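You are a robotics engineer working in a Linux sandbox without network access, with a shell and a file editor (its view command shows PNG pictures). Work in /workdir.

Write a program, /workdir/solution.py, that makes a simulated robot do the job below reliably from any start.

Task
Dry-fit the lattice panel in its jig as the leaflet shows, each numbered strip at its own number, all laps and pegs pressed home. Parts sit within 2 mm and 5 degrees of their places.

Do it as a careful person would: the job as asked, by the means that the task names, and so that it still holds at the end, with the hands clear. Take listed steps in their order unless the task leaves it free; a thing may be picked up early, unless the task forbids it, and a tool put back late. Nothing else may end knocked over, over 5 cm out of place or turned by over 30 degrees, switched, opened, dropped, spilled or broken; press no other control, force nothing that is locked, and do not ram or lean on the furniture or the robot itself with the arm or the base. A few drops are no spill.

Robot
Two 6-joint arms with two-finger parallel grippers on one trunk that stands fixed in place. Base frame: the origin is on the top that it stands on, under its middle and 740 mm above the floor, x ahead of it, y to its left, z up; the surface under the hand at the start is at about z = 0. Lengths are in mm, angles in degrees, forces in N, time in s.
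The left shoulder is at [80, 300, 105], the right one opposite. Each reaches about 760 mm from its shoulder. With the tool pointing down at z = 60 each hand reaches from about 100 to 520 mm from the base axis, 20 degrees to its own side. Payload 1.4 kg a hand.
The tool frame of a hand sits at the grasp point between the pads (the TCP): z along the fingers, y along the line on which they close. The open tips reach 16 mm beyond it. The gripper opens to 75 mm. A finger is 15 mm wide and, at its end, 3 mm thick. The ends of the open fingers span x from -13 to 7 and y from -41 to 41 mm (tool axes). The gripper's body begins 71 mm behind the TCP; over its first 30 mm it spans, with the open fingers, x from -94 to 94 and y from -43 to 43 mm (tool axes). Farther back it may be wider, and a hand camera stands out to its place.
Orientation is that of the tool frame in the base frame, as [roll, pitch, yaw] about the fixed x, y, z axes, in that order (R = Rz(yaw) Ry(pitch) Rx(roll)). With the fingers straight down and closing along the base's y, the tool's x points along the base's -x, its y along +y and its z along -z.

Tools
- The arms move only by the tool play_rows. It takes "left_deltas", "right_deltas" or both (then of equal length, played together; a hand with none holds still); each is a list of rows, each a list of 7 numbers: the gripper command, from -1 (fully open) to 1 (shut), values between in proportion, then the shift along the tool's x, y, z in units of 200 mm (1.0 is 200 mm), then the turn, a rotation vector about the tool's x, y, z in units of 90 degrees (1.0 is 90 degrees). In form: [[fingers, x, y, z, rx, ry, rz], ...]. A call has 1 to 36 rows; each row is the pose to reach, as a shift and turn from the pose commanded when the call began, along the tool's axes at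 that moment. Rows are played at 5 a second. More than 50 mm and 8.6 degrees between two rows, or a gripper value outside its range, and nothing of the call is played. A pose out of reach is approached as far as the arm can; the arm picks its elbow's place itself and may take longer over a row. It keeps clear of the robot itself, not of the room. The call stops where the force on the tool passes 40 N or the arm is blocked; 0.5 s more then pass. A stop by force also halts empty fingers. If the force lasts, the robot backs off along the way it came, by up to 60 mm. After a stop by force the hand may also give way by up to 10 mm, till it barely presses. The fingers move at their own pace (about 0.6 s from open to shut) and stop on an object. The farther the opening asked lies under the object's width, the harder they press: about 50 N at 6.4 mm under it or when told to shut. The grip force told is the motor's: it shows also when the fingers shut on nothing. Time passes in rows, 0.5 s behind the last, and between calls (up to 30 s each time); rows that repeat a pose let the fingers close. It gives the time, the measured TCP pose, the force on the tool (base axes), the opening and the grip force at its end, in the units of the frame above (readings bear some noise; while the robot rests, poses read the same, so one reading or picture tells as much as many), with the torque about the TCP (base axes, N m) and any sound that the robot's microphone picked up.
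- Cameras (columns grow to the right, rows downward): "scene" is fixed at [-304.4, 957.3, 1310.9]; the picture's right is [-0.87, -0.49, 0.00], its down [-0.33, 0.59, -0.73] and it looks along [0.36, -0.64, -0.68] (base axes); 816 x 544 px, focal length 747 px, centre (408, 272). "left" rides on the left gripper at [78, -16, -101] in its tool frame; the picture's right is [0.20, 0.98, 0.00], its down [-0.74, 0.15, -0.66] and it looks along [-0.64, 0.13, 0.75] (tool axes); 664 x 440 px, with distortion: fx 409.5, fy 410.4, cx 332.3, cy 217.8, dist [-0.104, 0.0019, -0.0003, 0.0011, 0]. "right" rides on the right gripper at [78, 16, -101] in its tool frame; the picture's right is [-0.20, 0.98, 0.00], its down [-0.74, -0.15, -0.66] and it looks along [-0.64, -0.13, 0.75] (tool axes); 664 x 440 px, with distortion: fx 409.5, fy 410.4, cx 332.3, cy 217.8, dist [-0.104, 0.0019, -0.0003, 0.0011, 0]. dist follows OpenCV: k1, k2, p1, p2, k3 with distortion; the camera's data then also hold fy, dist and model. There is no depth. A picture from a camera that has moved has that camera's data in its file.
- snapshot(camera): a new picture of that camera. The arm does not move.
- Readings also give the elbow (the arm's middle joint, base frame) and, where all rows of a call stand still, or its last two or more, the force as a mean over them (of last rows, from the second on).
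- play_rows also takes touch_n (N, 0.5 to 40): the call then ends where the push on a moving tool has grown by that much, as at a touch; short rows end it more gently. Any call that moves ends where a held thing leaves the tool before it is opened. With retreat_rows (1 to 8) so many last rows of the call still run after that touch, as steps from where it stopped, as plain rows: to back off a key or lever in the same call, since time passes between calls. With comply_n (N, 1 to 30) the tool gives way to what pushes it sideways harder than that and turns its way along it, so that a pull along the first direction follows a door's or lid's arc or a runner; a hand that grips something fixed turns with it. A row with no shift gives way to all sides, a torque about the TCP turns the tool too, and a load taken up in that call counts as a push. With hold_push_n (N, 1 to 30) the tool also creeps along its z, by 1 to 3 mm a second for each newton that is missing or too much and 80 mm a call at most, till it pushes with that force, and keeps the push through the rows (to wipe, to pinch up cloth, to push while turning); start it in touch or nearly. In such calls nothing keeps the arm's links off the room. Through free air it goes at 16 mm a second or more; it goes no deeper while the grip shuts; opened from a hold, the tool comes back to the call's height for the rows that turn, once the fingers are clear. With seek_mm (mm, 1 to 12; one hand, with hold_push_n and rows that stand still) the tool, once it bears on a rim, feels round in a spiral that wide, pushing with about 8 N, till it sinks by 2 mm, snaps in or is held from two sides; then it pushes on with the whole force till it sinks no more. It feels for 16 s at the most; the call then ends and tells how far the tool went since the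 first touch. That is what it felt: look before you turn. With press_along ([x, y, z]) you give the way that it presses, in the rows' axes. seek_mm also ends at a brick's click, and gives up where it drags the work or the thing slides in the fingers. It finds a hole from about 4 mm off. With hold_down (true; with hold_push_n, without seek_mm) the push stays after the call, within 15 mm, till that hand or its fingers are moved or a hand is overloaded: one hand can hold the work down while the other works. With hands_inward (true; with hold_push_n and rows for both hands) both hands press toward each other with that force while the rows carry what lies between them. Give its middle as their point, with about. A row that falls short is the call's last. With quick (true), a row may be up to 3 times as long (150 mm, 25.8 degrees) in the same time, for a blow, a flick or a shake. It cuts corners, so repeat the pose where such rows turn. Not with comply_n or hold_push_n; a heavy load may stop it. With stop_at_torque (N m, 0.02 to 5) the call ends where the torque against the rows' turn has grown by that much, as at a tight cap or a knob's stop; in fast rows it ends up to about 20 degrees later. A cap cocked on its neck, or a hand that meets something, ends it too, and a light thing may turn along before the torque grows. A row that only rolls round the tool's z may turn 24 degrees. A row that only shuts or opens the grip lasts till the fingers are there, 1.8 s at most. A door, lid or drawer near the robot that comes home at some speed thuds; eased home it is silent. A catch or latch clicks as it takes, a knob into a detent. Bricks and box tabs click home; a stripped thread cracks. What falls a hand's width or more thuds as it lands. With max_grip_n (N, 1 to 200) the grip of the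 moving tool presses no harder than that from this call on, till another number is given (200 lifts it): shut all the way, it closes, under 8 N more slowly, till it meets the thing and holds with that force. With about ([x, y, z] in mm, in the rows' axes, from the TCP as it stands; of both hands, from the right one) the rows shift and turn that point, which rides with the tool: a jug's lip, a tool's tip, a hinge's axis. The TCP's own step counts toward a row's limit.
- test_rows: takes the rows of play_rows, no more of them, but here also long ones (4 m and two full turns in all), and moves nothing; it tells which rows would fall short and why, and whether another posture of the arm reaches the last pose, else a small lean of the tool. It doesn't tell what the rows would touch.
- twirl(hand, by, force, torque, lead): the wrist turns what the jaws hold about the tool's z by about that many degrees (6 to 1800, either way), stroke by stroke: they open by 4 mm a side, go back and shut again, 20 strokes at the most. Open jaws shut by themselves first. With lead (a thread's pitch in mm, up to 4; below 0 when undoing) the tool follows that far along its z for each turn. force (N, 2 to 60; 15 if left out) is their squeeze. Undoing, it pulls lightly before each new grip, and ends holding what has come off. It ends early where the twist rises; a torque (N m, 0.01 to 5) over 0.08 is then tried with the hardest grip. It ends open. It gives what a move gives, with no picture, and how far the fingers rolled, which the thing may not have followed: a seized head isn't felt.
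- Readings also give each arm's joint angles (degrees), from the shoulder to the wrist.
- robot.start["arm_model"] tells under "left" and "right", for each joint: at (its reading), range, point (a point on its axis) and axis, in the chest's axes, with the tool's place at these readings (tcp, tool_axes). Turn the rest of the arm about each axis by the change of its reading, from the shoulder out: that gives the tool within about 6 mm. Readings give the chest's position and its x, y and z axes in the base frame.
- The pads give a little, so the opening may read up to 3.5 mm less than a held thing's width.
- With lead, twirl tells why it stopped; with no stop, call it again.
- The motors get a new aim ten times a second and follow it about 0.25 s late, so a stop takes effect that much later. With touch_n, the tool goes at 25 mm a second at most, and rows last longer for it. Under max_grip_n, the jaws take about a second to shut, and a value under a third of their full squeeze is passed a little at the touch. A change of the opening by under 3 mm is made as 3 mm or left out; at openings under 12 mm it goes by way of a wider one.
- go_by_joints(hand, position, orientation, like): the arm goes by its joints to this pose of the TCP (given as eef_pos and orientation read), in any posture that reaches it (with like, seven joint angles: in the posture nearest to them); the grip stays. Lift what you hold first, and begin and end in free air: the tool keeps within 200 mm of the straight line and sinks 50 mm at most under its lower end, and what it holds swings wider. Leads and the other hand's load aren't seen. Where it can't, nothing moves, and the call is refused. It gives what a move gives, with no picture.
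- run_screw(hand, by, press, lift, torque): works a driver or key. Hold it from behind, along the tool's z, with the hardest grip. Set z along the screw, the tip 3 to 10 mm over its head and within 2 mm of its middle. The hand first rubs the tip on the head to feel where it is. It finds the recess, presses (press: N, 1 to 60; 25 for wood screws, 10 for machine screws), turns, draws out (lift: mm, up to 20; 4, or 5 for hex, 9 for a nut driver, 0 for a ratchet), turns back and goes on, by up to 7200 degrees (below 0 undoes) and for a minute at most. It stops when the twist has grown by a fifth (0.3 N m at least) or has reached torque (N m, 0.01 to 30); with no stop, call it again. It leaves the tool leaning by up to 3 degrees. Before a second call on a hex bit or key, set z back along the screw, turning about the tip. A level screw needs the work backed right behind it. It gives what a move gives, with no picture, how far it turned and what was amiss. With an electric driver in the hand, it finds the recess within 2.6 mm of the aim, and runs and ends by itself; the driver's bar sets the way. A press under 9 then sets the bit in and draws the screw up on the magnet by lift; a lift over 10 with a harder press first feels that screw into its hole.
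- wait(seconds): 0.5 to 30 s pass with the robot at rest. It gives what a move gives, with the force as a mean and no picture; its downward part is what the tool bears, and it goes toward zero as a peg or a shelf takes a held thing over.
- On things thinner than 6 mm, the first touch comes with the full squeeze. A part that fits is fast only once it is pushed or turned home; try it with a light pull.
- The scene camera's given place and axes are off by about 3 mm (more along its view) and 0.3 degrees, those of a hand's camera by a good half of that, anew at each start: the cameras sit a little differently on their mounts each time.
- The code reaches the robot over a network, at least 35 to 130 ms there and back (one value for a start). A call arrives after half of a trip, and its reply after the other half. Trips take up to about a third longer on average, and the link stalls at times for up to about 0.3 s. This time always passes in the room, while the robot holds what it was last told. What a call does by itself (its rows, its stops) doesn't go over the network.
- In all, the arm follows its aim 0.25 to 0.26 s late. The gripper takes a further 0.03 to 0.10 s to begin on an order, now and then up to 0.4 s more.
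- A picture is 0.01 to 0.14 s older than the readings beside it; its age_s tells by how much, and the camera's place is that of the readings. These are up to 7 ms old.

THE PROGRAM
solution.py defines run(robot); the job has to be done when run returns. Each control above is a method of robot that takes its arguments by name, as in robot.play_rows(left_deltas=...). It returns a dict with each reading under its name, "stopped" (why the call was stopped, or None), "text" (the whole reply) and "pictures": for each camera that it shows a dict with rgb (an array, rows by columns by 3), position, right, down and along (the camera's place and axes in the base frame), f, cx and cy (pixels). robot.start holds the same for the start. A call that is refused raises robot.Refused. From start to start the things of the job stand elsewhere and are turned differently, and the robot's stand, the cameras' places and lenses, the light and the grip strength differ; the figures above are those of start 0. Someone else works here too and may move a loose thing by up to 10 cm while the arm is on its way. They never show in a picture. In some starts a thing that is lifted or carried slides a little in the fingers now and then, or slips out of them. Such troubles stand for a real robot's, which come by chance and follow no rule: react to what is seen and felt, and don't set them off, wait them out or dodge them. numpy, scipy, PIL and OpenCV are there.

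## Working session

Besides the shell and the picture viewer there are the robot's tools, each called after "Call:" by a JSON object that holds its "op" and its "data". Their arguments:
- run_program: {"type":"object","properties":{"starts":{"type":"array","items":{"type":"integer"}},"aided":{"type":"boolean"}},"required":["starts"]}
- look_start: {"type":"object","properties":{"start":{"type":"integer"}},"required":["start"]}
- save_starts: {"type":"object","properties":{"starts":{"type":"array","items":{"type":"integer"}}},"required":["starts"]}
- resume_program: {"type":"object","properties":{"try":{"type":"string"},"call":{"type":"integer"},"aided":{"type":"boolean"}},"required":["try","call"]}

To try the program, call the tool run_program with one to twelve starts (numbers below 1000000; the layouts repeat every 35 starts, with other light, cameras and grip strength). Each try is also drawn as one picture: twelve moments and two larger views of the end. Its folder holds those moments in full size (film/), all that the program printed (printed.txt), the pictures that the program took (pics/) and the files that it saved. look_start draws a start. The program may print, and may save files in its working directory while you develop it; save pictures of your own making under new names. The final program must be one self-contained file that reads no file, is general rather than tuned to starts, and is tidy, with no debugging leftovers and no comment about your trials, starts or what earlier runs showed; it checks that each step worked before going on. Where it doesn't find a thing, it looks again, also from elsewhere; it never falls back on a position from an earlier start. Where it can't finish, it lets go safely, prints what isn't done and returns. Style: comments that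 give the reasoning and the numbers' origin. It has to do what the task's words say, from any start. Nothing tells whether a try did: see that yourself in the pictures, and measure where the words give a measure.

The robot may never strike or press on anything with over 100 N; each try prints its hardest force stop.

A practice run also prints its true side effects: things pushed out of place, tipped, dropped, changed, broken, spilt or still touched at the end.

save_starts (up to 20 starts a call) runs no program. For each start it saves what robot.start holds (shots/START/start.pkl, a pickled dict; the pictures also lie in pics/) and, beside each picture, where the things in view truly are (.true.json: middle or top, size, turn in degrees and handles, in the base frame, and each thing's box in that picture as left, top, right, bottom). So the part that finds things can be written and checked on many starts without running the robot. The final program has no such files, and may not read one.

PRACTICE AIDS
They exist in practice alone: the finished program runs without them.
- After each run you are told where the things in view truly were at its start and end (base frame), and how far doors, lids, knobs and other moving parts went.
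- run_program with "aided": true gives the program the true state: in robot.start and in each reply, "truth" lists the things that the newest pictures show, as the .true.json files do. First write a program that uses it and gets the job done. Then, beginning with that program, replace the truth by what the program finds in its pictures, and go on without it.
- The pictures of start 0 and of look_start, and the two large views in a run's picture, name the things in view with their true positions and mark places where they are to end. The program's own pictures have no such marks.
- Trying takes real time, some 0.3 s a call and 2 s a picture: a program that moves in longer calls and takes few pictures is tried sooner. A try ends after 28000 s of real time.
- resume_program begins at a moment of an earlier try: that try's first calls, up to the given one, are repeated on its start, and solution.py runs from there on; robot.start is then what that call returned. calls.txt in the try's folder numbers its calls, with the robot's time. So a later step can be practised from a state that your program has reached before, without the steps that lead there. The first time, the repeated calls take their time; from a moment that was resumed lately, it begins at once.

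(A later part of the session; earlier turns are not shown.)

```bash
cd /workdir && cat src/g_workshop.py
```

```text
# ------------------------------------------------------------------------------------------------
# What is known about the bench, and how the arms look at it
# ------------------------------------------------------------------------------------------------

class Part:
    """One piece of the kit, and what is known about it."""

    def __init__(self, kind):
        self.kind = kind            # as it stands or lies now
        self.pose = None            # on the bench, in a rack or in the jig; None if held or lost
        self.fitted = False
        self.tallies = np.zeros(7)  # summed evidence for the numbers 1 to 7

    @property
    def thing(self):
        return self.kind.shape, self.pose

    @property
    def loose(self):
        return self.pose is not None and not self.fitted

    @property
    def number(self):
        """The number on a cross strip, once it has been read beyond doubt."""
        second, best = np.sort(self.tallies)[-2:]
        return int(self.tallies.argmax()) + 1 if best > .8 and best - second > .05 else None


class Workshop:
    """Keeps track of the parts, and moves the arms about to look at them."""

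    CELL = 12

    def __init__(self, robot):
        self.robot = robot
        self.arms = [Arm(robot, side) for side in SIDES]
        self.parts = [Part(kind) for kind in KINDS for _ in range(kind.count)]
        self.base = None   # the base frame's pose in the world
        self.views = {}    # each camera's last picture
        self.setbacks = 0  # since the last part went in
        self.astray = []   # the kinds of which a part has gone astray, and so may have toppled
        self.unseen = list(STOCK)  # slots that are taken to be full until they have been seen
        # How much each cell of the bench is worth a look, and how often it has had one in vain.
        x0, x1, y0, y1 = BENCH_AREA
        cells = np.array(list(itertools.product(range(x0 + 20, x1 - 20, self.CELL),
                                                range(y0 + 20, y1 - 20, self.CELL), [12])))
        self.cells = cells[heights_of([LEAFLET], cells) < 1]
        self.interest = np.ones(len(self.cells))
        self.puzzled = np.zeros(len(self.cells))

    # ---- the model ----

    def things(self, without=None):
        return FIXTURE + [LEAFLET] + [part.thing for part in self.parts
                                      if part.pose is not None and part is not without]

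    def body(self):
        """The robot's mast, and the plates that the arms are screwed to."""
        blocks = [capsule((0, 0, 0), (0, 0, 32), 49), capsule((0, 0, 32), (0, 0, 85), 35),
                  capsule((0, 0, 90), (-155, 0, 550), 25),
                  capsule((-155, 0, 550), (-110, 0, 690), 80)]
        blocks += [block((24, 96), (y - 100, y + 100), (0, 1)) for y in (-300, 300)]
        return [(self.base @ frame, half, radius) for frame, half, radius in blocks]

    def blocks(self, without=None):
        """Obstacles other than the arms."""
        return self.body() + [(T @ frame, half, radius)
                              for shape, T in self.things(without) + [ROOM]
                              for frame, half, radius in shape.blocks]

    def taken(self, T):
        return any(part.pose is not None and norm(part.pose[:3, 3] - T[:3, 3]) < 12
                   for part in self.parts)

    def other(self, arm):
        return self.arms[1 - self.arms.index(arm)]

    def space(self, arm, without=None, q=None, low=0):
        """The obstacles for an arm, with the other one parked or in the posture q."""
        other = self.other(arm)
        q = self.parking(other) if q is None else q
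        frames = [other.calibration.root @ T for T in links(other.calibration.true_joints(q))]
        balls = {0: [(0, 0, -90, 40), (0, 0, -45, 40), (20, 0, 0, 42)], **LINK_BALLS,
                 5: hand_balls(other.side, other.opening)[-22:]}
        # The robot refuses to bring one arm much closer than 25 mm to the other.
        limbs = [(frames[k] @ pose(ball[:3]), np.zeros(3), ball[3] + 25)
                 for k in balls for ball in balls[k]]
        limbs.append((frames[5] @ shift(-10, 0, -10), np.array([16, 45, 26]), 15))
        if other.load:
            part, seat = other.load
            limbs += [(frames[5] @ seat @ T, half, 5) for T, half, _ in part.kind.shape.blocks]
        floor = block((-2000, 2000), (-2000, 2000), (-200, low))
        return Space(arm, self.blocks(without) + limbs + [floor])

    def missing(self, kind=None):
        held = [arm.load[0] for arm in self.arms if arm.load]
        return [part for part in self.parts
                if part.pose is None and part not in held and kind in (None, part.kind)]

    def wonder(self, points, radius, worth):
        """Makes the cells near some points worth a look."""
        points = points[::len(points) // 200 + 1]
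        near = norm(self.cells[:, None, :2] - points[:, :2], axis=2).min(1) < radius
        self.interest[near] = np.maximum(self.interest[near], worth * .4 ** self.puzzled[near])
        return near

    def lose(self, part):
        """A part isn't where it was; someone may have moved it by up to 10 cm."""
        self.wonder(apply(part.pose, part.kind.shape.corners), 110, 30)
        part.__init__(part.kind.upright)
        self.astray.append(part.kind)

    # ---- moving about ----

    @staticmethod
    def parking(arm):
        return PARKED * (SIDES[arm.side], 1, 1, 1, 1, 1.)

    def travel(self, arm, goal, opening=None, alone=True):
        """Takes an arm to a posture, keeping clear of everything; the other arm parks first."""
        other = self.other(arm)
        if alone and np.abs(other.plan - self.parking(other)).max() > 1:
            self.travel(other, self.parking(other), alone=False)
        if arm.adrift:
            arm.anchor()
        opening = arm.opening if opening is None or arm.load else opening
        load = arm.load and (arm.load[0].kind, arm.load[1])
        width = arm.gap if load else max(opening, arm.opening)
        # Until an arm is calibrated, its fingertips may be 25 mm from where they are read.
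        margins = (16, 9) if len(arm.calibration.sightings) > 1 else (45, 30)
        space = self.space(arm, q=other.q, low=FENCE + 2)  # a part may have been put anywhere
        way = next(filter(None, (space.route(goal, width, load, m) for m in margins)), None)
        if way is None:
            raise Trouble(f'no free way for the {arm.side} arm')
        arm.opening = opening
        arm.sweep(way)
        arm.anchor()  # over many calls, the commanded pose can creep away by millimetres

    def look_at(self, points, weights=None, arms=None, distances=(230, 330), variety=0.):
        """Takes a picture from where a free hand sees the points best."""
        weights = np.ones(len(points)) if weights is None else weights
        options = []
        for arm in arms or [arm for arm in self.arms if not arm.load]:
            q, worth = viewpoints(arm, self.views[arm.side], points, weights, distances, 12)
            worth = worth / weights.sum() * (1 - np.abs(q - arm.plan).max(1, initial=0) / 1500)
            for seen, *_ in arm.calibration.sightings[-5:]:
                worth *= 1 - variety * np.exp(-(norm(q - seen, axis=1) / 70) ** 2)
            best = np.argsort(-worth)[:60]
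            margin = 25 if len(arm.calibration.sightings) > 1 else 55
            if len(best):
                free = self.space(arm).clearance(q[best], 12) > margin
                options += [(worth[k], arm, q[k]) for k in best[free][:3]]
        for _, arm, q in sorted(options, key=lambda option: -option[0]):
            try:
                self.travel(arm, q, 12)
            except Trouble:
                continue
            return self.look(arm)
        raise Trouble('no place to look from')

    # ---- looking ----

    def look(self, arm):
        """A picture from a hand. Whatever shows of the jig in it also calibrates that arm."""
        view = View(self.robot.snapshot(camera=arm.side)['pictures'][arm.side])
        view.grey, self.views[arm.side] = self.views[arm.side].grey, view
        calibration = arm.calibration
        arm.q = joints(inv(arm.root) @ view.told @ inv(MOUNTS[arm.side]))
        hand = [(gripper_shape(arm.gap), pose())]
        if arm.load:
            hand.append((arm.load[0].kind.shape, arm.load[1]))

        def aim(camera):
            view.camera = camera
            view.hand = [(shape, camera @ inv(calibration.mount) @ T) for shape, T in hand]

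        camera, doubt = calibration.expect(arm.q, arm.heading)
        aim(camera)
        known = [part for part in self.parts if part.pose is not None]
        landmarks = FIXTURE + [part.thing for part in known if part.fitted]
        others = [LEAFLET] + [part.thing for part in known if not part.fitted] + view.hand
        if len(calibration.sightings) < 2:
            others += STOCK
        else:
            doubt = 4 * doubt
        fit = Fit(view, landmarks, others, camera, doubt)
        view.anchored = fit.share > .45 and fit.count > (50 if calibration.sightings else 200)
        if view.anchored:
            aim(camera @ inv(twist(fit.x)))
            calibration.learn(arm.q, arm.heading, view.camera, fit.information)
        return view

    def recheck(self, view, part):
        """Measures a part anew. If it isn't about where it was, it is lost; says which."""
        survey, kind = Survey(view, self.things(part)), part.kind
        along = .02 if kind is LONG else 2  # from close above, a long strip is the same all along
        spread = (along, 2, 2, 4, 1, 1) if tilted(part.pose) else (along, 2, 1, .2, .2, 1)
        found = survey.match(kind, part.pose, spread)
        # Notches repeat, so a part that has been moved along itself still fits quite well.
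        guesses = [(kind, part.pose @ shift(k * PITCH)) for k in range(-3, 4)
                   if kind.length > 4 * PITCH]
        if found is None or any(
                score > 1.05 * found[0] + 6 and kind.apart(T, found[1]) > 20
                for score, _, T in survey.ranked(guesses, spread, survey.evidence())):
            self.lose(part)
            return False
        part.pose = found[1]
        return True

    def identify(self, survey, patch, pale):
        """Enters the part that a patch of wood is, if that is clear; says whether it was."""
        stances = [kind for kind in STANCES if (kind.upright is PEG) == pale
                   and (kind in KINDS or kind.upright in self.astray)]
        # Toppled or tilted, a part has to fit better to be believed.
        found = [(score * (1 - .1 * (kind not in KINDS) - .1 * tilted(T)), kind, T)
                 for score, kind, T in survey.explanations(patch, stances, pale)]
        score, kind, T = max(found, key=lambda each: each[0], default=(0, None, None))
        if score < (5 if pale else 20):
            return False
        rivals = [(other, U) for each, other, U in found if each > .92 * score - (2 if pale else 4)
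                  and (other is not kind or kind.apart(T, U) > 12)]
        if rivals or not survey.shows_well(kind, T):
            for other, U in rivals + [(kind, T)]:
                self.wonder(apply(U, other.shape.corners), 20, 100)
            return False
        for part in self.parts if not self.missing(kind.upright) else []:
            if part.kind.upright is kind.upright and part.loose \
                    and norm(part.pose[:3, 3] - T[:3, 3]) < 120:
                self.lose(part)  # it may be the one that was moved here
        for part in self.missing(kind.upright)[:1]:
            slots = [slot for slot in SLOTS.get(kind, []) if kind.apart(slot, T) < 6]
            part.kind, part.pose = kind, (slots + [T])[0]
            return True
        return False

    def take_stock(self, view):
        """Updates all that is known about the loose parts from a hand's picture."""
        def surveyed():
            return Survey(view, self.things() + self.unseen)

        survey = surveyed()
        around = grown(np.any([p for p in survey.strays() if survey.area[p].sum() > 400], 0)
                       & survey.on_bench, 3)
        for part in self.parts:
            if part.loose and survey.shows_well(part.kind, part.pose):
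                silhouette = survey.silhouette(part.kind, part.pose)
                if survey.coloured(part.kind, silhouette) < .3:
                    self.lose(part)
                elif (silhouette & around).any() and part.kind in (STILE, RAIL):
                    self.recheck(view, part)
        for kind, slots in SLOTS.items():
            spread = (.3 if kind is PEG else 1.2, .4, .4, .3, .3, .3)
            for slot in slots:
                if self.missing(kind) and not self.taken(slot) and survey.shows_well(kind, slot):
                    unseen = [thing for thing in self.unseen if thing[1] is not slot]
                    closer = Survey(view, self.things() + unseen)
                    if closer.match(kind, slot, spread):
                        self.missing(kind)[0].pose, self.unseen = slot, unseen
                    elif closer.coloured(kind, closer.silhouette(kind, slot)) < .3:
                        self.unseen = unseen
        # Pegs are pale, and are only sought outside their block once it has been seen.
        survey, strays = surveyed(), []
        presumed = sum(shape is PEG.shape for shape, _ in self.unseen)
        for pale in (False, True)[:1 + (len(self.missing(PEG)) > presumed)]:
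            while any(self.identify(survey, patch, pale) for patch in survey.strays(pale)[:4]):
                survey = surveyed()
            strays += survey.strays(pale)
        for part in self.parts:
            if part.kind is CROSS and part.loose:
                self.read_number(view, part)

        xy, depth = view.project(self.cells)
        seen = view.inside(xy, 15) & (depth < 500) & (view.camera[2, 3] > .45 * depth)
        seen[seen] = cast(view.camera, view.hand + [LEAFLET], xy[seen])[0] > depth[seen] - 5
        self.interest[seen] *= .02
        for patch in strays:
            self.puzzled[self.wonder(view.on_plane(survey.rays[patch], 12), 45, 100)] += 1

    def read_number(self, view, part):
        scores = tally_scores(view, part.pose, self.things(part) + view.hand)
        if scores is not None and scores.max() > part.tallies.max():
            part.tallies = scores

    def read_numbers(self):
        """Looks closer at the cross strips whose numbers are in doubt."""
        strips = [part for part in self.parts if part.kind is CROSS and part.pose is not None]
        for _ in range(10):
            numbers = [part.number for part in strips]
            doubtful = [part for part in strips if not part.fitted
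                        and (part.number is None or numbers.count(part.number) > 1)]
            if not doubtful:
                return
            for part in doubtful:
                part.tallies = np.zeros(7)
            bars = [(x, 0, CROSS.height) for x in (-16, 0, 16)]
            points = np.vstack([apply(part.pose, bars) for part in doubtful])
            self.take_stock(self.look_at(points, distances=(150, 230), variety=.5))
            strips = [part for part in strips if part.pose is not None]

    def scan_scene(self):
        """Notes where the scene camera, too coarse to tell parts apart, shows unexplained wood."""
        view = View(self.robot.snapshot(camera='scene')['pictures']['scene'])
        view.camera, view.grey = self.views['scene'].camera, self.views['scene'].grey
        survey = Survey(view, self.things())
        for patch in survey.strays():
            self.wonder(view.on_plane(survey.rays[patch], 9), 25, 100)

    def search(self, wanted):
        """Looks about until the wanted parts are found, or it seems no use."""
        for attempt in range(36):
            kinds = [part.kind for part in wanted if part.pose is None]
            if not kinds:
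                return
            if attempt % 12 == 6:
                self.scan_scene()
            if attempt == 18:
                self.astray, self.unseen = self.astray + kinds, []
            slots = [slot[:3, 3] for kind in kinds for slot in SLOTS.get(kind, [])
                     if not self.taken(slot)]
            if slots and attempt % 6 == 3:
                points = np.array(slots) + (0, 0, 20)
            else:
                self.interest = np.maximum(self.interest, .01)
                chosen = RANDOM.choice(len(self.cells), 400, p=self.interest / self.interest.sum())
                points = self.cells[chosen]
                self.interest[chosen] *= .7  # some can't be seen from anywhere
            try:
                self.take_stock(self.look_at(points, variety=.4))
            except Trouble:
                continue

    def begin(self):
        """Finds the jig, and calibrates both arms on it."""
        self.views = {name: View(picture) for name, picture in self.robot.start['pictures'].items()}
        jig = find_jig(self.views['scene'])
        for arm in self.arms:  # up and back, which is safe wherever things stand
            arm.anchor()
            arm.sweep([raised(arm.plan, 80), self.parking(arm)])
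        for swing in (0, 40, -40):  # the left arm may stand between the scene camera and the jig
            if swing:
                self.arms[0].sweep([PARKED + (swing, 0, 0, 0, 0, 0.)])
            view = View(self.robot.snapshot(camera='scene')['pictures']['scene'])
            found = find_jig(view)
            if found is not None:
                jig, self.views['scene'] = found, view
                break
        if jig is None:
            raise Trouble('the jig was not found')
        self.base = inv(jig)
        for arm in self.arms:
            arm.calibration = Calibration(self.base @ arm.root, MOUNTS[arm.side])
        self.scan_scene()
        self.wonder(np.array(PEG_SLOTS)[:, :3, 3], 25, 200)  # too pale to show in that picture
        for arm in self.arms:
            # The jig's half and the racks on this arm's side, from five different directions.
            ys = (-190, 50) if arm.side == 'right' else (50, 420)
            points = np.array(list(itertools.product(np.linspace(-110, 170, 8),
                                                     np.linspace(*ys, 8), [FENCE])))
            for _ in range(12):
                view = self.look_at(points, arms=[arm], distances=(200, 330), variety=.9)
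                if len(arm.calibration.sightings) > 2:
                    self.take_stock(view)
                if len(arm.calibration.sightings) == 5:
                    break
            else:
                raise Trouble(f'the {arm.side} camera does not make out the jig')
        # The arms now know better than the scene camera where the robot stands.
        misses = [(arm.calibration.root - self.base @ arm.root)[:3, 3] for arm in self.arms]
        self.base = pose(np.mean(misses, 0) * (1, 1, 0)) @ self.base
```

```bash
cd /workdir && cat src/h_handling.py
```

```text
# ------------------------------------------------------------------------------------------------
# Taking parts up and putting them down
# ------------------------------------------------------------------------------------------------

GRASPS = {kind: grasps(kind) for kind in STANCES}
REGRASP = 5  # costs as much as a grasp that leans by 45 degrees or is 90 mm off the middle
WAITING = 80  # how far back a hand stands from a part that the other one holds


class Handler(Workshop):
    """Takes parts from one pose to another, by way of others where no one grasp will do."""

    def ways_to_hold(self, arm, part, T, held):
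        """For each grasp (a tool pose on the part) with the part at T: cost, tool pose, opening."""
        kind = part.kind
        tools = T @ kind.alike[:, None] @ held
        costs, q = strain(arm, tools)
        openings, usable = np.zeros(costs.shape), np.isfinite(costs)
        if usable.any():
            space = self.space(arm, part)
            # The fingertips go down to 1.5 mm over rack or fence; the room beside them and around
            # the arm shows in the gap that is left a little higher up.
            way = np.vstack([arm.solve(up(tools[usable], height)) for height in (0, 6, HOVER)])
            widths = kind.width + np.array([9, 14, 20])
            low, higher, above = np.stack([space.clearance(way, width).reshape(3, -1)
                                           for width in widths], 1)
            tight = (21 / higher.clip(.1, 7) - 3 + 60 / above.clip(4, 15) - 4 + [[2], [.6], [0]]
                     + np.where((low > .5) & (above > 2), 0, np.inf))
            costs[usable] += tight.min(0)
            openings[usable] = widths[tight.argmin(0)]
            frames = links(q[usable])
            pushing = q[usable] + torques(frames, frames[5][:, :3, 3], (0, 0, -kind.firm)) \
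                / arm.STIFFNESS
            costs[usable] += (6 - arm.allowance(pushing, kind.width)).clip(0) / 2
        best = costs.argmin(0), np.arange(len(held))
        return costs[best], tools[best], openings[best]

    def grasp_costs(self, part, T):
        """By arm and grasp."""
        held, costs = GRASPS[part.kind]
        return np.array([self.ways_to_hold(arm, part, T, held)[0] + costs / 2 for arm in self.arms])

    def feet(self):
        return [capsule(*apply(arm.calibration.root, [(0, 0, -105), (0, 0, 0)]), 50)
                for arm in self.arms]

    def stopovers(self, part):
        """Poses in which a part can be left standing, to be taken anew."""
        kind = part.kind
        count = 6000
        places = apply(self.base, RANDOM.uniform((0, -500, 0), (500, 500, 0), (count, 3)))
        spots = shift(*places.T[:2]) @ turn(Z, 15 * RANDOM.integers(24, size=count))
        xs = np.linspace(-1, 1, 21) * (kind.length / 2 + 10)
        ys = np.array([-1, 1, -1, 0, 1]) * (kind.width / 2 + np.array([9, 9, 3, 0, 3]))
        points = apply(spots, list(itertools.product(xs, ys, [0])))
        x0, x1, y0, y1 = BENCH_AREA
        keep = ((points[..., :2] > (x0 + 20, y0)) & (points[..., :2] < (x1, y1))).all((1, 2))
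        spots, points = spots[keep], points[keep]
        # Only the bench, the fixture and the fitted frame are firm enough to stand on.
        firm = FIXTURE + [each.thing for each in self.parts
                          if each.fitted and each.kind in (STILE, RAIL) and kind is not PEG]
        heights = heights_of(firm, points).reshape(-1, len(xs), len(ys))
        tops = heights.max((1, 2))
        borne = (heights[:, :, 2:] > tops[:, None, None] - .3).all(2)
        keep = np.all([borne[:, (side * xs > .15 * kind.length) & (side * xs < .3 * kind.length)]
                       .any(1) for side in (-1, 1)], 0)
        spots, points = up(spots, tops)[keep], points[keep] + tops[keep, None, None] * (0, 0, 1)
        blocks = [(T @ frame, half, radius) for shape, T in self.things(part)
                  if not any(shape is each for each, _ in firm)
                  for frame, half, radius in shape.blocks]
        room = Space(None, blocks + self.body() + self.feet()).distance(points.reshape(-1, 3))
        return spots[room.reshape(len(spots), -1).min(1) > 8][:250]

    def plan(self, part, goal):
        """The best next move for a part: cost, arm, grasp, and the goal or a stopover."""
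        def best(costs):
            arm, grasp = np.unravel_index(costs.argmin(), costs.shape)
            return costs.min(), self.arms[arm], grasp

        start, end = self.grasp_costs(part, part.pose), self.grasp_costs(part, goal)
        start += RANDOM.uniform(0, 2 * self.setbacks, start.shape)  # so as not to fail alike again
        options = [(*best(start + end), goal)]
        if options[0][0] > start.min() + end.min() + REGRASP:
            spots = self.stopovers(part)
            held, costs = GRASPS[part.kind]
            tools = spots.reshape(-1, 1, 1, 4, 4) @ part.kind.alike[:, None] @ held
            rough = np.stack([strain(arm, tools)[0].min(1) + costs / 2 for arm in self.arms], 1)
            rough = (rough + start).min((1, 2)) + (rough + end).min((1, 2))
            for k in np.argsort(rough)[:40]:
                if rough[k] + REGRASP < min(option[0] for option in options):
                    there = self.grasp_costs(part, spots[k])
                    cost, arm, grasp = best(start + there)
                    options.append((cost + (there + end).min() + REGRASP, arm, grasp, spots[k]))
        return min(options, key=lambda option: option[0])

    def hover(self, part, arm, held, opening):
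        """Goes over a tool pose on a part, and has a last look at the part from there."""
        name = part.kind.name
        self.travel(arm, arm.solve(up(part.pose @ held, HOVER)), opening)
        before = part.pose  # dev
        view = self.look(arm)
        if not self.recheck(view, part):
            self.take_stock(view)
            raise Trouble(f'the {name} is not where it was')
        trace('refit', untwist(inv(before) @ part.pose))
        return view

    @staticmethod
    def take_hold(arm, kind, T, held):
        """Shuts the fingers on a part at T; gives its pose in the tool, or None if they missed."""
        opening = arm.opening
        arm.grip(0)
        miss = untwist(inv(T @ held) @ arm.tool)
        trace('gripped', miss, arm.gap, arm.force)
        if arm.holds(kind):  # the pads centre the part and square it to themselves
            return inv(held @ twist(miss * (1, 0, 1, 0, 1, 0)))
        arm.grip(opening)
        return None

    def pick(self, part, arm, grasp):
        """Takes a part up, once a last look has shown it in place and with room beside it."""
        kind = part.kind
        _, (tool,), (opening,) = self.ways_to_hold(arm, part, part.pose, GRASPS[kind][0][[grasp]])
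        held = inv(part.pose) @ tool
        view = self.hover(part, arm, held, opening)
        survey = Survey(view, self.things())
        if survey.coloured(STILE, survey.rim(survey.silhouette(kind, part.pose))) > .08:
            self.take_stock(view)
            raise Trouble(f'something lies beside the {kind.name}')
        tool = part.pose @ held
        aim = arm.descend(tool, (24, 16, 7, 0))
        if arm.tool[2, 3] > tool[2, 3] + 2.5:  # at long reach, friction alone may hold it up so far
            arm.move(up(aim, -3))
        if arm.tool[2, 3] > tool[2, 3] + 3:
            raise Trouble(f'the fingers did not get down beside the {kind.name}')
        seat = self.take_hold(arm, kind, part.pose, held)
        if seat is None:
            self.lose(part)
            raise Trouble(f'the fingers did not close on the {kind.name}')
        arm.load, part.pose, part.fitted = (part, seat), None, False
        arm.move(up(tool, HOVER), step=5)
        self.look_in_hand(arm)

    def shoves(self, part):
        """Shifts, in a part's axes, that bring it into the open or nearer; the best first."""
        balls = part_balls(part.kind, shift(z=4))
        space, options = Space(None, self.blocks(part) + self.feet()), []
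        headings = [0, 180] + [side * heading for side in (-1, 1) for heading in range(60, 121, 15)]
        for heading, length in itertools.product(headings, (30, 55, 80, 105)):
            way = length * turn(Z, heading)[:3, X]
            gaps = np.array([space.distance(apply(part.pose, balls[:, :3] + share * way))
                             for share in np.linspace(0, 1, 9)]) - balls[:, 3]
            # It must not come closer to anything than it is, nor than 12 mm, as it may turn.
            if gaps.min() > min(gaps[0].min() - 1, 12):
                T = part.pose @ pose(way)
                away = min(norm((arm.calibration.root - T)[:2, 3]) for arm in self.arms)
                options.append((min(self.grasp_costs(part, T).min(), 30) + length / 30
                                + abs(away - 300) / 20 - min(gaps[-1].min(), 30) / 5, way))
        return [way for _, way in sorted(options, key=lambda option: option[0])]

    def plan_shove(self, part):
        """The arm, the tool pose beside the part and the shift for a shove; None if there is none.

        Shut fingers need room on one side only, and may lean any way, which adds reach.
        """
        kind, count = part.kind, 8000
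        yaw, tilt, lean = (RANDOM.uniform(-span, span, count) for span in (180, 52, 38))
        hands, fingers = turn(Z, yaw) @ turn(X, tilt) @ DOWN @ turn(Y, lean), finger_balls(0)
        tips = apply(hands, list(itertools.product((-6, 5.5), (-2.7, 2.7), [TIP])))
        hands = pose((0, 0, 2) - tips[np.arange(count), tips[..., 2].argmin(1)]) @ hands
        for way in self.shoves(part)[:8]:
            unit, options = way / norm(way), []
            rim = .5 / np.abs(unit[:2] / (kind.length, kind.width)).max()
            held = pose(-np.outer(rim + RANDOM.uniform(4, 34, count), unit)) @ hands
            gaps = Space(None, kind.shape.blocks).distance(np.vstack(apply(held, fingers[:, :3])))
            close = np.abs((gaps.reshape(count, -1) - fingers[:, 3]).min(1) - 5.5) < 2.5
            tools = part.pose @ pose(np.outer((0, .5, 1), way + 5 * unit))[:, None] @ held[close]
            for arm in self.arms:
                costs, q = strain(arm, tools)
                costs = costs.max(0) + (lean[close] / 20) ** 2 + (tilt[close] / 20) ** 2
                space = self.space(arm, part)
                options += itertools.islice(
                    ((costs[k], arm, held[close][k], way) for k in np.argsort(costs)[:60]
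                     if np.isfinite(costs[k]) and space.clearance(q[:, k], 0).min() > 1), 1)
            if options:
                return min(options, key=lambda option: option[0])[1:]
        return None

    def shove(self, part):
        """Pushes a part that can't be grasped where it is; says whether there was a way to."""
        plan = self.plan_shove(part)
        if plan:
            arm, held, way = plan
            trace('shove', untwist(part.pose), untwist(held), way)
            self.hover(part, arm, held, 0)
            held = inv(part.pose) @ arm.descend(part.pose @ held, (22, 10, 0))
            part.pose = part.pose @ pose(way)
            past = part.pose @ pose(5 * way / norm(way)) @ held
            self.lose(part)  # how far it turns isn't known, so it is looked for anew
            arm.move(past, step=4)
            arm.move(past @ inv(held) @ pose(-8 * way / norm(way)) @ held)
            arm.move(up(arm.planned, HOVER), step=6)
        return bool(plan)

    def plan_meeting(self, giver, taker):
        """Where in the air the other hand can take a toppled part by what should be its top.

        Gives the giver's posture, the taker's as it waits, and its tool pose on the part.
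        """
        part, seat = giver.load
        kind, given, count = part.kind.upright, inv(seat @ part.kind.origin), 20000
        held, costs = GRASPS[kind]
        held = (kind.alike[:, None] @ held).reshape(-1, 4, 4)
        ours, theirs = hand_balls(giver.side, giver.gap), hand_balls(taker.side, kind.width + 15)
        gaps = (norm(apply(held, theirs[:, :3])[:, :, None] - apply(given, ours[:, :3]), axis=3)
                - theirs[:, 3:] - ours[:, 3]).min((1, 2))
        costs = np.resize(costs, len(held)) + np.where(gaps > 2, 150 / gaps.clip(2, 45), np.inf)
        picks = RANDOM.choice(np.argsort(costs)[:20], count)
        spots = self.base @ pose(RANDOM.uniform((200, -120, 110), (400, 120, 260), (count, 3)),
                                 Rotation.from_quat(RANDOM.normal(size=(count, 4))).as_matrix())
        back = shift(z=(0, -WAITING))[:, None]
        ours, theirs = giver.solve(spots @ given @ back), taker.solve(spots @ held[picks] @ back)
        room = leeway(np.vstack([ours, theirs])).min(0)
        costs = costs[picks] + np.where(room > 6, 60 / room.clip(6), np.inf) + spots[:, 2, 3] / 50
        for k in np.argsort(costs)[:min(np.isfinite(costs).sum(), 200)]:
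            space = self.space(giver, low=FENCE)
            if space.clearance(ours[:, k], 75, (part.kind, seat)).min() > 20 and \
                    self.space(taker, q=ours[0, k]).clearance(theirs[1:, k], 75)[0] > 12 and \
                    self.space(taker).clearance(theirs[:, k], 75).min() > 25:
                return ours[0, k], theirs[1, k], held[picks[k]]
        raise Trouble(f'the {kind.name} can not be passed to the other hand as it is held')

    def hand_over(self, giver):
        """Rights a toppled part by passing it to the other hand, as no wrist turns far enough."""
        taker, (part, seat) = self.other(giver), giver.load
        kind = part.kind.upright
        offering, waiting, held = self.plan_meeting(giver, taker)
        self.travel(giver, offering)
        self.travel(taker, waiting, kind.width + 30, alone=False)
        giver.relax()  # which also tells whether the part is still there
        T = giver.tool @ seat @ part.kind.origin
        taker.move(T @ held, step=4)
        taken = self.take_hold(taker, kind, T, held)
        if taken is None:
            taker.move(taker.planned @ shift(z=-WAITING))
            raise Trouble(f'the other hand did not get hold of the {kind.name}')
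        part.kind, giver.load, taker.load = kind, None, (part, taken)
        giver.grip(giver.gap + 20)
        giver.move(giver.planned @ shift(z=-WAITING))
        self.look_in_hand(taker)

    def look_in_hand(self, arm):
        """Looks past the held part, and measures how it sits in the fingers.

        It may be a little off along itself from the start; it may also have slid and swung.
        """
        part, seat = arm.load
        view = self.look(arm)
        pinch = pose((0, 0, TIP - 4), seat[:3, :3])
        frame = view.camera @ inv(arm.calibration.mount) @ pinch
        shows = .01 if part.kind is LONG else 1  # from above, a long strip is the same all along
        still, slid = (Fit(view, view.hand[1:], view.hand[:1] + self.things(), frame,
                           variances(along * shows, .4, down, .2, swing, .25))
                       for along, down, swing in ((1.2, .25, .3), (2.5, 2.5, 3.5)))
        trace('in hand', still.x, still.share, still.count, '|', slid.x, slid.share, slid.count)
        fit = slid if slid.share > max(still.share + .1, .52) and norm(slid.x[:3]) < 6 else still
        if fit.share > .4:
            arm.load = part, pinch @ twist(fit.x) @ inv(pinch) @ seat

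    def bring(self, arm, T):
        """Carries the held part over T; returns the pose, of those alike, that it is to get."""
        part, seat = arm.load
        (cost,), (tool,), _ = self.ways_to_hold(arm, part, up(T, 2.5), inv(seat)[None])
        tool = up(tool, -2.5)
        if np.isinf(cost):
            raise Trouble(f'the {part.kind.name} can not be brought there as it is held')
        self.travel(arm, arm.solve(up(tool, HOVER)))
        self.look_in_hand(arm)
        return tool @ seat

    def set_down(self, arm, T):
        """Stands the held part on a level surface."""
        T = self.bring(arm, T)
        arm.move(up(arm.descend(T @ inv(arm.load[1]), (20, 11, 5)), -1), step=2)
        arm.exert(T, np.array([(0, 0, -2, 0)] * 2))
        trace('down', arm.offset(T), arm.force)
        if arm.offset(T)[Z] > 4:
            raise Trouble(f'something is in the way of the {arm.load[0].kind.name}')
        self.release(arm, T @ twist(arm.offset(T) * (1, 1, 0, 0, 0, 1)))

    def lay_down(self, arm):
        """The last resort: lowers the held part onto whatever is under it, and lets go."""
        part, seat = arm.load
        corners = apply(arm.tool @ seat, part.kind.shape.corners)
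        gap = (corners[:, 2] - heights_of(self.things(), corners)).min()
        arm.move(up(arm.planned, -gap), step=4)
        self.release(arm, arm.tool @ seat)

    def release(self, arm, T):
        part, _ = arm.load
        arm.relax()
        arm.load, part.pose = None, T
        arm.grip(part.kind.width + 9)
        arm.move(up(arm.planned, HOVER), step=6)

    def withdraw(self, arm):
        """Lifts a hand straight up, if it is down among the parts."""
        arm.relax()
        lowest = (arm.tool @ arm.load[1] if arm.load else arm.tool @ shift(z=TIP))[2, 3]
        if lowest < 56:  # the pegs reach up to 47
            arm.move(up(arm.planned, min(56 - lowest, HOVER + 2)), step=5)
```

```bash
cd /workdir && cat dev/final.sh && dev/final.sh && python3 dev/lint.py solution.py; wc solution.py; cat src/a_geometry.py src/b_things.py
```

```text
#!/bin/bash
# builds the final solution.py (dev hooks stripped); optional arg = output path
cd /workdir; out=${1:-solution.py}
cat src/[a-z]_*.py | grep -Ev '^\s*(trace|note|checkpoint)\(|# dev$' | python3 -c "
import sys,re
s=sys.stdin.read(); s=re.sub(r'\n{4,}','\n\n\n',s).rstrip()+'\n'; open('$out','w').write(s)"
python3 -m py_compile $out && rm -rf __pycache__ tmp/__pycache__
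awk 'length>100{print FILENAME": "FNR": "length}' $out; wc -l $out
2431 solution.py
unused top ['run']
unread attrs set()
no docstring: ['run'] []
  2431  15572 122650 solution.py
"""Dry-fits the lattice panel in the leaflet's order: stiles, rails, pegs, cross and long strips.

The joints of the kit have under a millimetre of play, while the arms' readings are off by
centimetres at the fingertips. So a model of the kit is laid on every picture: the jig tells where
the camera truly is, which calibrates the arm, and wood that the model doesn't explain is a loose
part. The last millimetre is left to touch. The joints are soft, so aiming them beside the tool
makes a known force, and each part is rubbed about under a light push until it drops in.

Lengths are in mm, angles in degrees, forces in N. The world frame is the jig's: its origin lies
on the bench under the jig's middle, y runs along the stiles toward number 1, and z is up. Sizes
and colours were measured in the cameras' pictures, friction and stiffness in the arms' readings.
"Costs" only rank choices; 1 is about as awkward as a hand that leans by 20 degrees.
"""
import itertools

import cv2
import numpy as np
from scipy.ndimage import maximum_filter1d
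from scipy.spatial import ConvexHull
from scipy.spatial.transform import Rotation

# ------------------------------------------------------------------------------------------------
# Poses (4 x 4 matrices; all helpers also take stacks of them)
# ------------------------------------------------------------------------------------------------

X, Y, Z = range(3)
norm = np.linalg.norm


def pose(place=(0, 0, 0), axes=np.eye(3)):
    place = np.asarray(place, float)
    T = np.zeros(np.broadcast_shapes(place.shape[:-1], np.shape(axes)[:-2]) + (4, 4))
    T[..., :3, :3], T[..., :3, 3], T[..., 3, 3] = axes, place, 1
    return T


def shift(x=0, y=0, z=0):
    return pose(np.stack(np.broadcast_arrays(x, y, z), -1))


def up(T, height):
    return shift(z=height) @ T


def turn(axis, degrees):
    """A rotation about X, Y or Z."""
    c, s = np.cos(np.radians(degrees)), np.sin(np.radians(degrees))
    i, j = (axis + 1) % 3, (axis + 2) % 3
    T = np.zeros(np.shape(c) + (4, 4))
    T[..., i, i], T[..., i, j], T[..., j, i], T[..., j, j] = c, -s, s, c
    T[..., axis, axis] = T[..., 3, 3] = 1
    return T


def inv(T):
    axes = np.swapaxes(T[..., :3, :3], -1, -2)
    return pose(-(axes @ T[..., :3, 3:])[..., 0], axes)


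def apply(T, points):
    """Maps points (N x 3) by a pose, or by each pose of a stack."""
    moved = np.asarray(points, float) @ np.swapaxes(T[..., :3, :3], -1, -2)
    return moved + (T[:3, 3] if T.ndim == 2 else T[..., None, :3, 3])


def twist(x):
    """The pose of a shift x[:3] and a rotation vector x[3:]."""
    x = np.asarray(x, float)
    axes = Rotation.from_rotvec(np.radians(x[..., 3:]).reshape(-1, 3)).as_matrix()
    return pose(x[..., :3], axes.reshape(x.shape[:-1] + (3, 3)))


def untwist(T):
    vector = Rotation.from_matrix(T[..., :3, :3].reshape(-1, 3, 3)).as_rotvec(degrees=True)
    return np.concatenate([T[..., :3, 3], vector.reshape(T.shape[:-2] + (3,))], -1)


def variances(*deviations):
    return np.diag(np.square(deviations, dtype=float))


# ------------------------------------------------------------------------------------------------
# The kit and the room. All sizes were measured in pictures from the robot's cameras.
# ------------------------------------------------------------------------------------------------

BENCH, PINE, PLY, WOOD, DOWEL, INK, STEEL, HOLE, BLACK, PAPER = range(10)
COLOURS = np.array([(100, 104, 102), (178, 152, 88), (182, 165, 128), (135, 90, 68),
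                    (160, 120, 82), (100, 84, 40), (125, 125, 112), (45, 30, 24), (50, 50, 48),
                    (170, 170, 160)], float)

PITCH = 36        # of the lattice
TALLY = 3.7       # from one tally bar to the next, on the jig and on the strips
FLOOR = 12        # the jig's floor
FENCE = 18        # top of its fences
POCKET = (83.5, 173.5)               # half the room between the fences, along x and y
BENCH_AREA = (-395, 425, -600, 600)  # x from and to, y from and to


class Shape:
    """Convex pieces to draw, points on their edges to measure, and blocks to keep clear of."""

    def __init__(self):
        self.pieces, self.blocks = [], []
        self.corners = np.zeros((0, 3))
        self.edges = np.zeros((0, 7))  # point, direction, material if it outlines a flat mark

    def hull(self, corners, material):
        corners = np.asarray(corners, float)
        planes = np.unique(ConvexHull(corners).equations.round(6), axis=0)
        self.pieces.append((corners, planes, material))
        self.corners = np.vstack([self.corners, corners])

    def line(self, a, b, step=3.1, mark=-1):
        a, b = np.array(a, float), np.array(b, float)
        count = max(1, round(norm(b - a) / step))
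        rows = [np.r_[a + (b - a) * (k + .5) / count, (b - a) / norm(b - a), mark]
                for k in range(count)]
        self.edges = np.vstack([self.edges, rows])

    def loft(self, rings, material, step=3.1):
        """A convex piece through polygons of equally many corners."""
        self.hull(np.vstack(rings), material)
        for ring in rings:
            for a, b in zip(ring, np.roll(ring, 1, 0)):
                self.line(a, b, step)
        for lower, upper in zip(rings, rings[1:]):
            for a, b in zip(lower, upper):
                self.line(a, b, step)

    def box(self, xs, ys, zs, material, step=3.1):
        outline = [(xs[0], ys[0]), (xs[1], ys[0]), (xs[1], ys[1]), (xs[0], ys[1])]
        self.loft([[(x, y, z) for x, y in outline] for z in zs], material, step)

    def disc(self, x, y, z, radius, material, facing=1):
        rim = circle(radius, z)[::facing] + (x, y, 0)
        for a, b in zip(rim, np.roll(rim, 1, 0)):
            self.line(b, a, mark=material)

    def edges_at(self, T):
        return np.c_[apply(T, self.edges[:, :3]), self.edges[:, 3:6] @ T[:3, :3].T,
                     self.edges[:, 6]]

    def moved(self, T):
        shape = Shape()
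        for corners, _, material in self.pieces:
            shape.hull(apply(T, corners), material)
        shape.edges = self.edges_at(T)
        return shape


def circle(radius, z):
    angles = np.radians(np.arange(0, 360, 30))
    return np.c_[radius * 1.02 * np.cos(angles), radius * 1.02 * np.sin(angles), np.full(12, z)]


def lands(half, cuts, width):
    """The stretches of -half..half that are left between cuts of that width."""
    ends = [-half] + [cut + side * width / 2 for cut in cuts for side in (-1, 1)] + [half]
    return list(zip(ends[::2], ends[1::2]))


def block(xs, ys, zs):
    """An obstacle: pose of its middle, half sizes, and a radius that it is blown up by."""
    return pose(np.mean([xs, ys, zs], 1)), np.ptp([xs, ys, zs], axis=1) / 2, 0


def capsule(a, b, radius):
    a, b = np.array(a, float), np.array(b, float)
    axes = np.linalg.svd((b - a)[None])[2].T
    return pose((a + b) / 2, axes), np.array([norm(b - a) / 2, 0, 0]), radius


NUMBER_Y = {n: (4 - n) * PITCH for n in range(1, 8)}
CROSS_SLOTS = [shift(25 + 41 * k, 290, 7) @ turn(Z, 90) for k in range(-3, 4)]
LONG_SLOTS = [shift(170 + 19 * k, 0, 7) @ turn(Z, 90) for k in (-1, 1)]
PEG_SLOTS = [shift(25 + 45 * k, 405, 5) for k in (-1.5, -.5, .5, 1.5)]
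CORNERS = [shift(x, y, FLOOR) for y in (-157, 157) for x in (67, -67)]


def jig_shape():
    """A plywood base with four fences, their screws, and the tallies that number the places."""
    shape = Shape()
    base = (-111.5, 111.5), (-189.5, 189.5), (0, FLOOR)
    shape.box(*base, PLY, 6)
    shape.blocks.append(block(*base))
    for side in (-1, 1):
        for axis, outer, half in ((X, 109.5, 187.5), (Y, 187.5, POCKET[X])):
            inner = POCKET[axis]  # with a lead-in chamfer, 1.6 wide and 2.1 high
            profile = np.array([(inner, FLOOR), (outer, FLOOR), (outer, FENCE),
                                (inner + 1.6, FENCE), (inner, FENCE - 2.1)]) * (side, 1)
            shape.loft([np.insert(profile, 1 - axis, end, 1) for end in (-half, half)], PINE, 5)
            spans = [(side * inner, side * outer), (-half, half)][::1 - 2 * axis]
            shape.blocks.append(block(*spans, (FLOOR, FENCE)))
        for y in (-165.2, 165.2):
            shape.disc(side * 97.5, y, FENCE, 3.6, STEEL)
        for number, place in NUMBER_Y.items():
            for y in place + TALLY * (np.arange(number) - (number - 1) / 2):
                shape.line((side * 87, y, FENCE), (side * 92, y, FENCE), 2.5, INK)
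    return shape


def rack_shape(slots, half_x, half_y, half_slot):
    """A board of 12 mm with slots along y, 7.5 wide and 5 deep."""
    shape = Shape()
    x, y = np.mean(slots, 0)[:2, 3]
    xs = (x - half_x, x + half_x)
    shape.box(xs, (y - half_y, y + half_y), (0, 7), PINE, 6)
    shape.blocks.append(block(xs, (y - half_y, y + half_y), (0, 12)))
    for a, b in lands(half_x, [slot[0, 3] - x for slot in slots], 7.5):
        shape.box((x + a, x + b), (y - half_slot, y + half_slot), (7, 12), PINE, 6)
    for side in (-1, 1):
        shape.box(xs, (y + side * half_slot, y + side * half_y), (7, 12), PINE, 6)
    return shape


def peg_block_shape():
    shape = Shape()
    spans = (-65, 115), (389, 421), (0, 16)
    shape.box(*spans, PINE, 4)
    shape.blocks.append(block(*spans))
    return shape


def leaflet_shape():
    """The leaflet leans back behind the long strips. It only hides things and is in the way."""
    shape = Shape()
    shape.hull([(x, y, z) for x, z in ((212, 0), (390, 260), (425, 260), (425, 0))
                for y in (-220, 220)], PAPER)
    face = shift(215) @ turn(Y, 36) @ shift(60, 0, 150)
    shape.blocks.append((face, np.array([60, 218, 155]), 0))
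    return shape


def room_shape():
    """What else an arm could reach."""
    shape = Shape()
    far = (-2000, 2000)
    shape.blocks = [block((428, 900), far, far),                # the wall behind the leaflet
                    block(far, (-1200, -608), far),             # the wall beside the loose parts
                    block((-220, 430), (625, 1500), (0, 50)),   # the kit on the next table
                    block((200, 430), (690, 1500), (0, 260))]   # and its leaflet
    return shape


def frame_shape(half, shoulder, notches, lap):
    """A stile or rail: 32 x 16, notches 7 deep on its +y side, a half lap at each end."""
    shape = Shape()
    shape.box((-shoulder, shoulder), (-16, 9), (0, 16), WOOD)
    for xs in lands(shoulder, notches, 7.2):
        shape.box(xs, (9, 16), (0, 16), WOOD)
    for side in (-1, 1):
        shape.box((side * shoulder, side * half), (-16, 16), lap, WOOD)
        for z, facing in zip(lap, (-1, 1)):
            shape.disc(side * (half - 16), 0, z, 4.1, HOLE, facing)
    return shape


def strip_shape(half, notches, back, teeth):
    """A strip of 6 x 18 on edge: unbroken over the heights of back, notched over those of teeth."""
    shape = Shape()
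    shape.box((-half, half), (-3, 3), back, WOOD)
    for xs in lands(half, notches, 6.8):
        shape.box(xs, (-3, 3), teeth, WOOD)
    return shape


def peg_shape():
    shape = Shape()
    shape.loft([circle(2.8, 0), circle(4, 1.5), circle(4, 33.5), circle(2.8, 35)], DOWEL)
    return shape


class Kind:
    """A kind of part. Its frame lies under its middle, with x along its length.

    holds: where along x the fingers find unbroken sides; depth: how far down they may reach
    before a rack or fence is in the way; alike: the turns that leave the part as it was; firm: the
    push that brings it home.
    """

    def __init__(self, name, count, shape, holds, depth, alike, firm=12):
        self.name, self.count, self.shape = name, count, shape
        self.holds, self.depth, self.alike, self.firm = holds, depth, alike, firm
        self.length, self.width, self.height = np.ptp(shape.corners, axis=0)
        self.weight = 5.5e-6 * self.length * self.width * self.height  # hardwood, less the notches
        shape.blocks.append(block(*zip(shape.corners.min(0), shape.corners.max(0))))
        self.upright, self.origin = self, pose()
        self.flips = (0, 180) if len(alike) == 1 else (0,)  # the ways round that differ

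    def apart(self, A, B):
        """How far the part's corners move, at the most, between two poses."""
        moves = apply(A @ self.alike, self.shape.corners) - apply(B, self.shape.corners)
        return norm(moves, axis=2).max(1).min()

    def toppled(self, tumble, hold, depth, alike=(0,)):
        """The same part as it may lie after a fall; origin is where its upright frame is then."""
        corners = apply(tumble, self.shape.corners)
        low, high = corners.min(0), corners.max(0)
        origin = shift(*-(low + high)[:2] / 2, -low[2]) @ tumble
        kind = Kind(self.name, self.count, self.shape.moved(origin), (-hold, hold), depth,
                    turn(Z, alike))
        kind.upright, kind.origin = self, origin
        return kind


SEVEN, TWO = sorted(NUMBER_Y.values()), (-PITCH / 2, PITCH / 2)
STILE = Kind('stile', 2, frame_shape(173, 140.6, SEVEN, (0, 8)),
             (-90, -54, -18, 18, 54, 90), 8, turn(Z, [0]))
RAIL = Kind('rail', 2, frame_shape(83, 50.4, TWO, (8, 16)), (-36, 0, 36), 8, turn(Z, [0]))
PEG = Kind('peg', 4, peg_shape(), (0,), 14, turn(Z, np.arange(0, 360, 10)), firm=27)
CROSS = Kind('cross strip', 7, strip_shape(57.5, TWO, (0, 8.7), (8.7, 18)),
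             (-34, -5, 0, 5, 34), 10.5, turn(Z, [0, 180]))
LONG = Kind('long strip', 2, strip_shape(147.5, SEVEN, (9.3, 18), (0, 9.3)),
            (-90, -54, -18, 18, 54, 90), 10.5, turn(Z, [0, 180]))
KINDS = (STILE, RAIL, PEG, CROSS, LONG)
# Toppled parts are taken off their middles, which leaves room for the other hand.
STANCES = [*KINDS, PEG.toppled(turn(Y, 90), 11, 7, (0, 180)),
           *(kind.toppled(turn(X, roll), hold, 10)
             for kind, hold in ((STILE, 54), (RAIL, 36)) for roll in (90, 180, 270)),
           *(kind.toppled(turn(X, roll), hold, depth, alike)
             for kind, hold in ((CROSS, 34), (LONG, 54))
             for roll, depth, alike in ((90, 5, (0,)), (180, 10.5, (0, 180))))]
SLOTS = {CROSS: CROSS_SLOTS, LONG: LONG_SLOTS, PEG: PEG_SLOTS}

FIXTURE = [(shape, pose()) for shape in (
    jig_shape(), rack_shape(CROSS_SLOTS, 140, 66, 59.5), rack_shape(LONG_SLOTS, 30, 162, 149.5),
    peg_block_shape())]
LEAFLET, ROOM = (leaflet_shape(), pose()), (room_shape(), pose())
```

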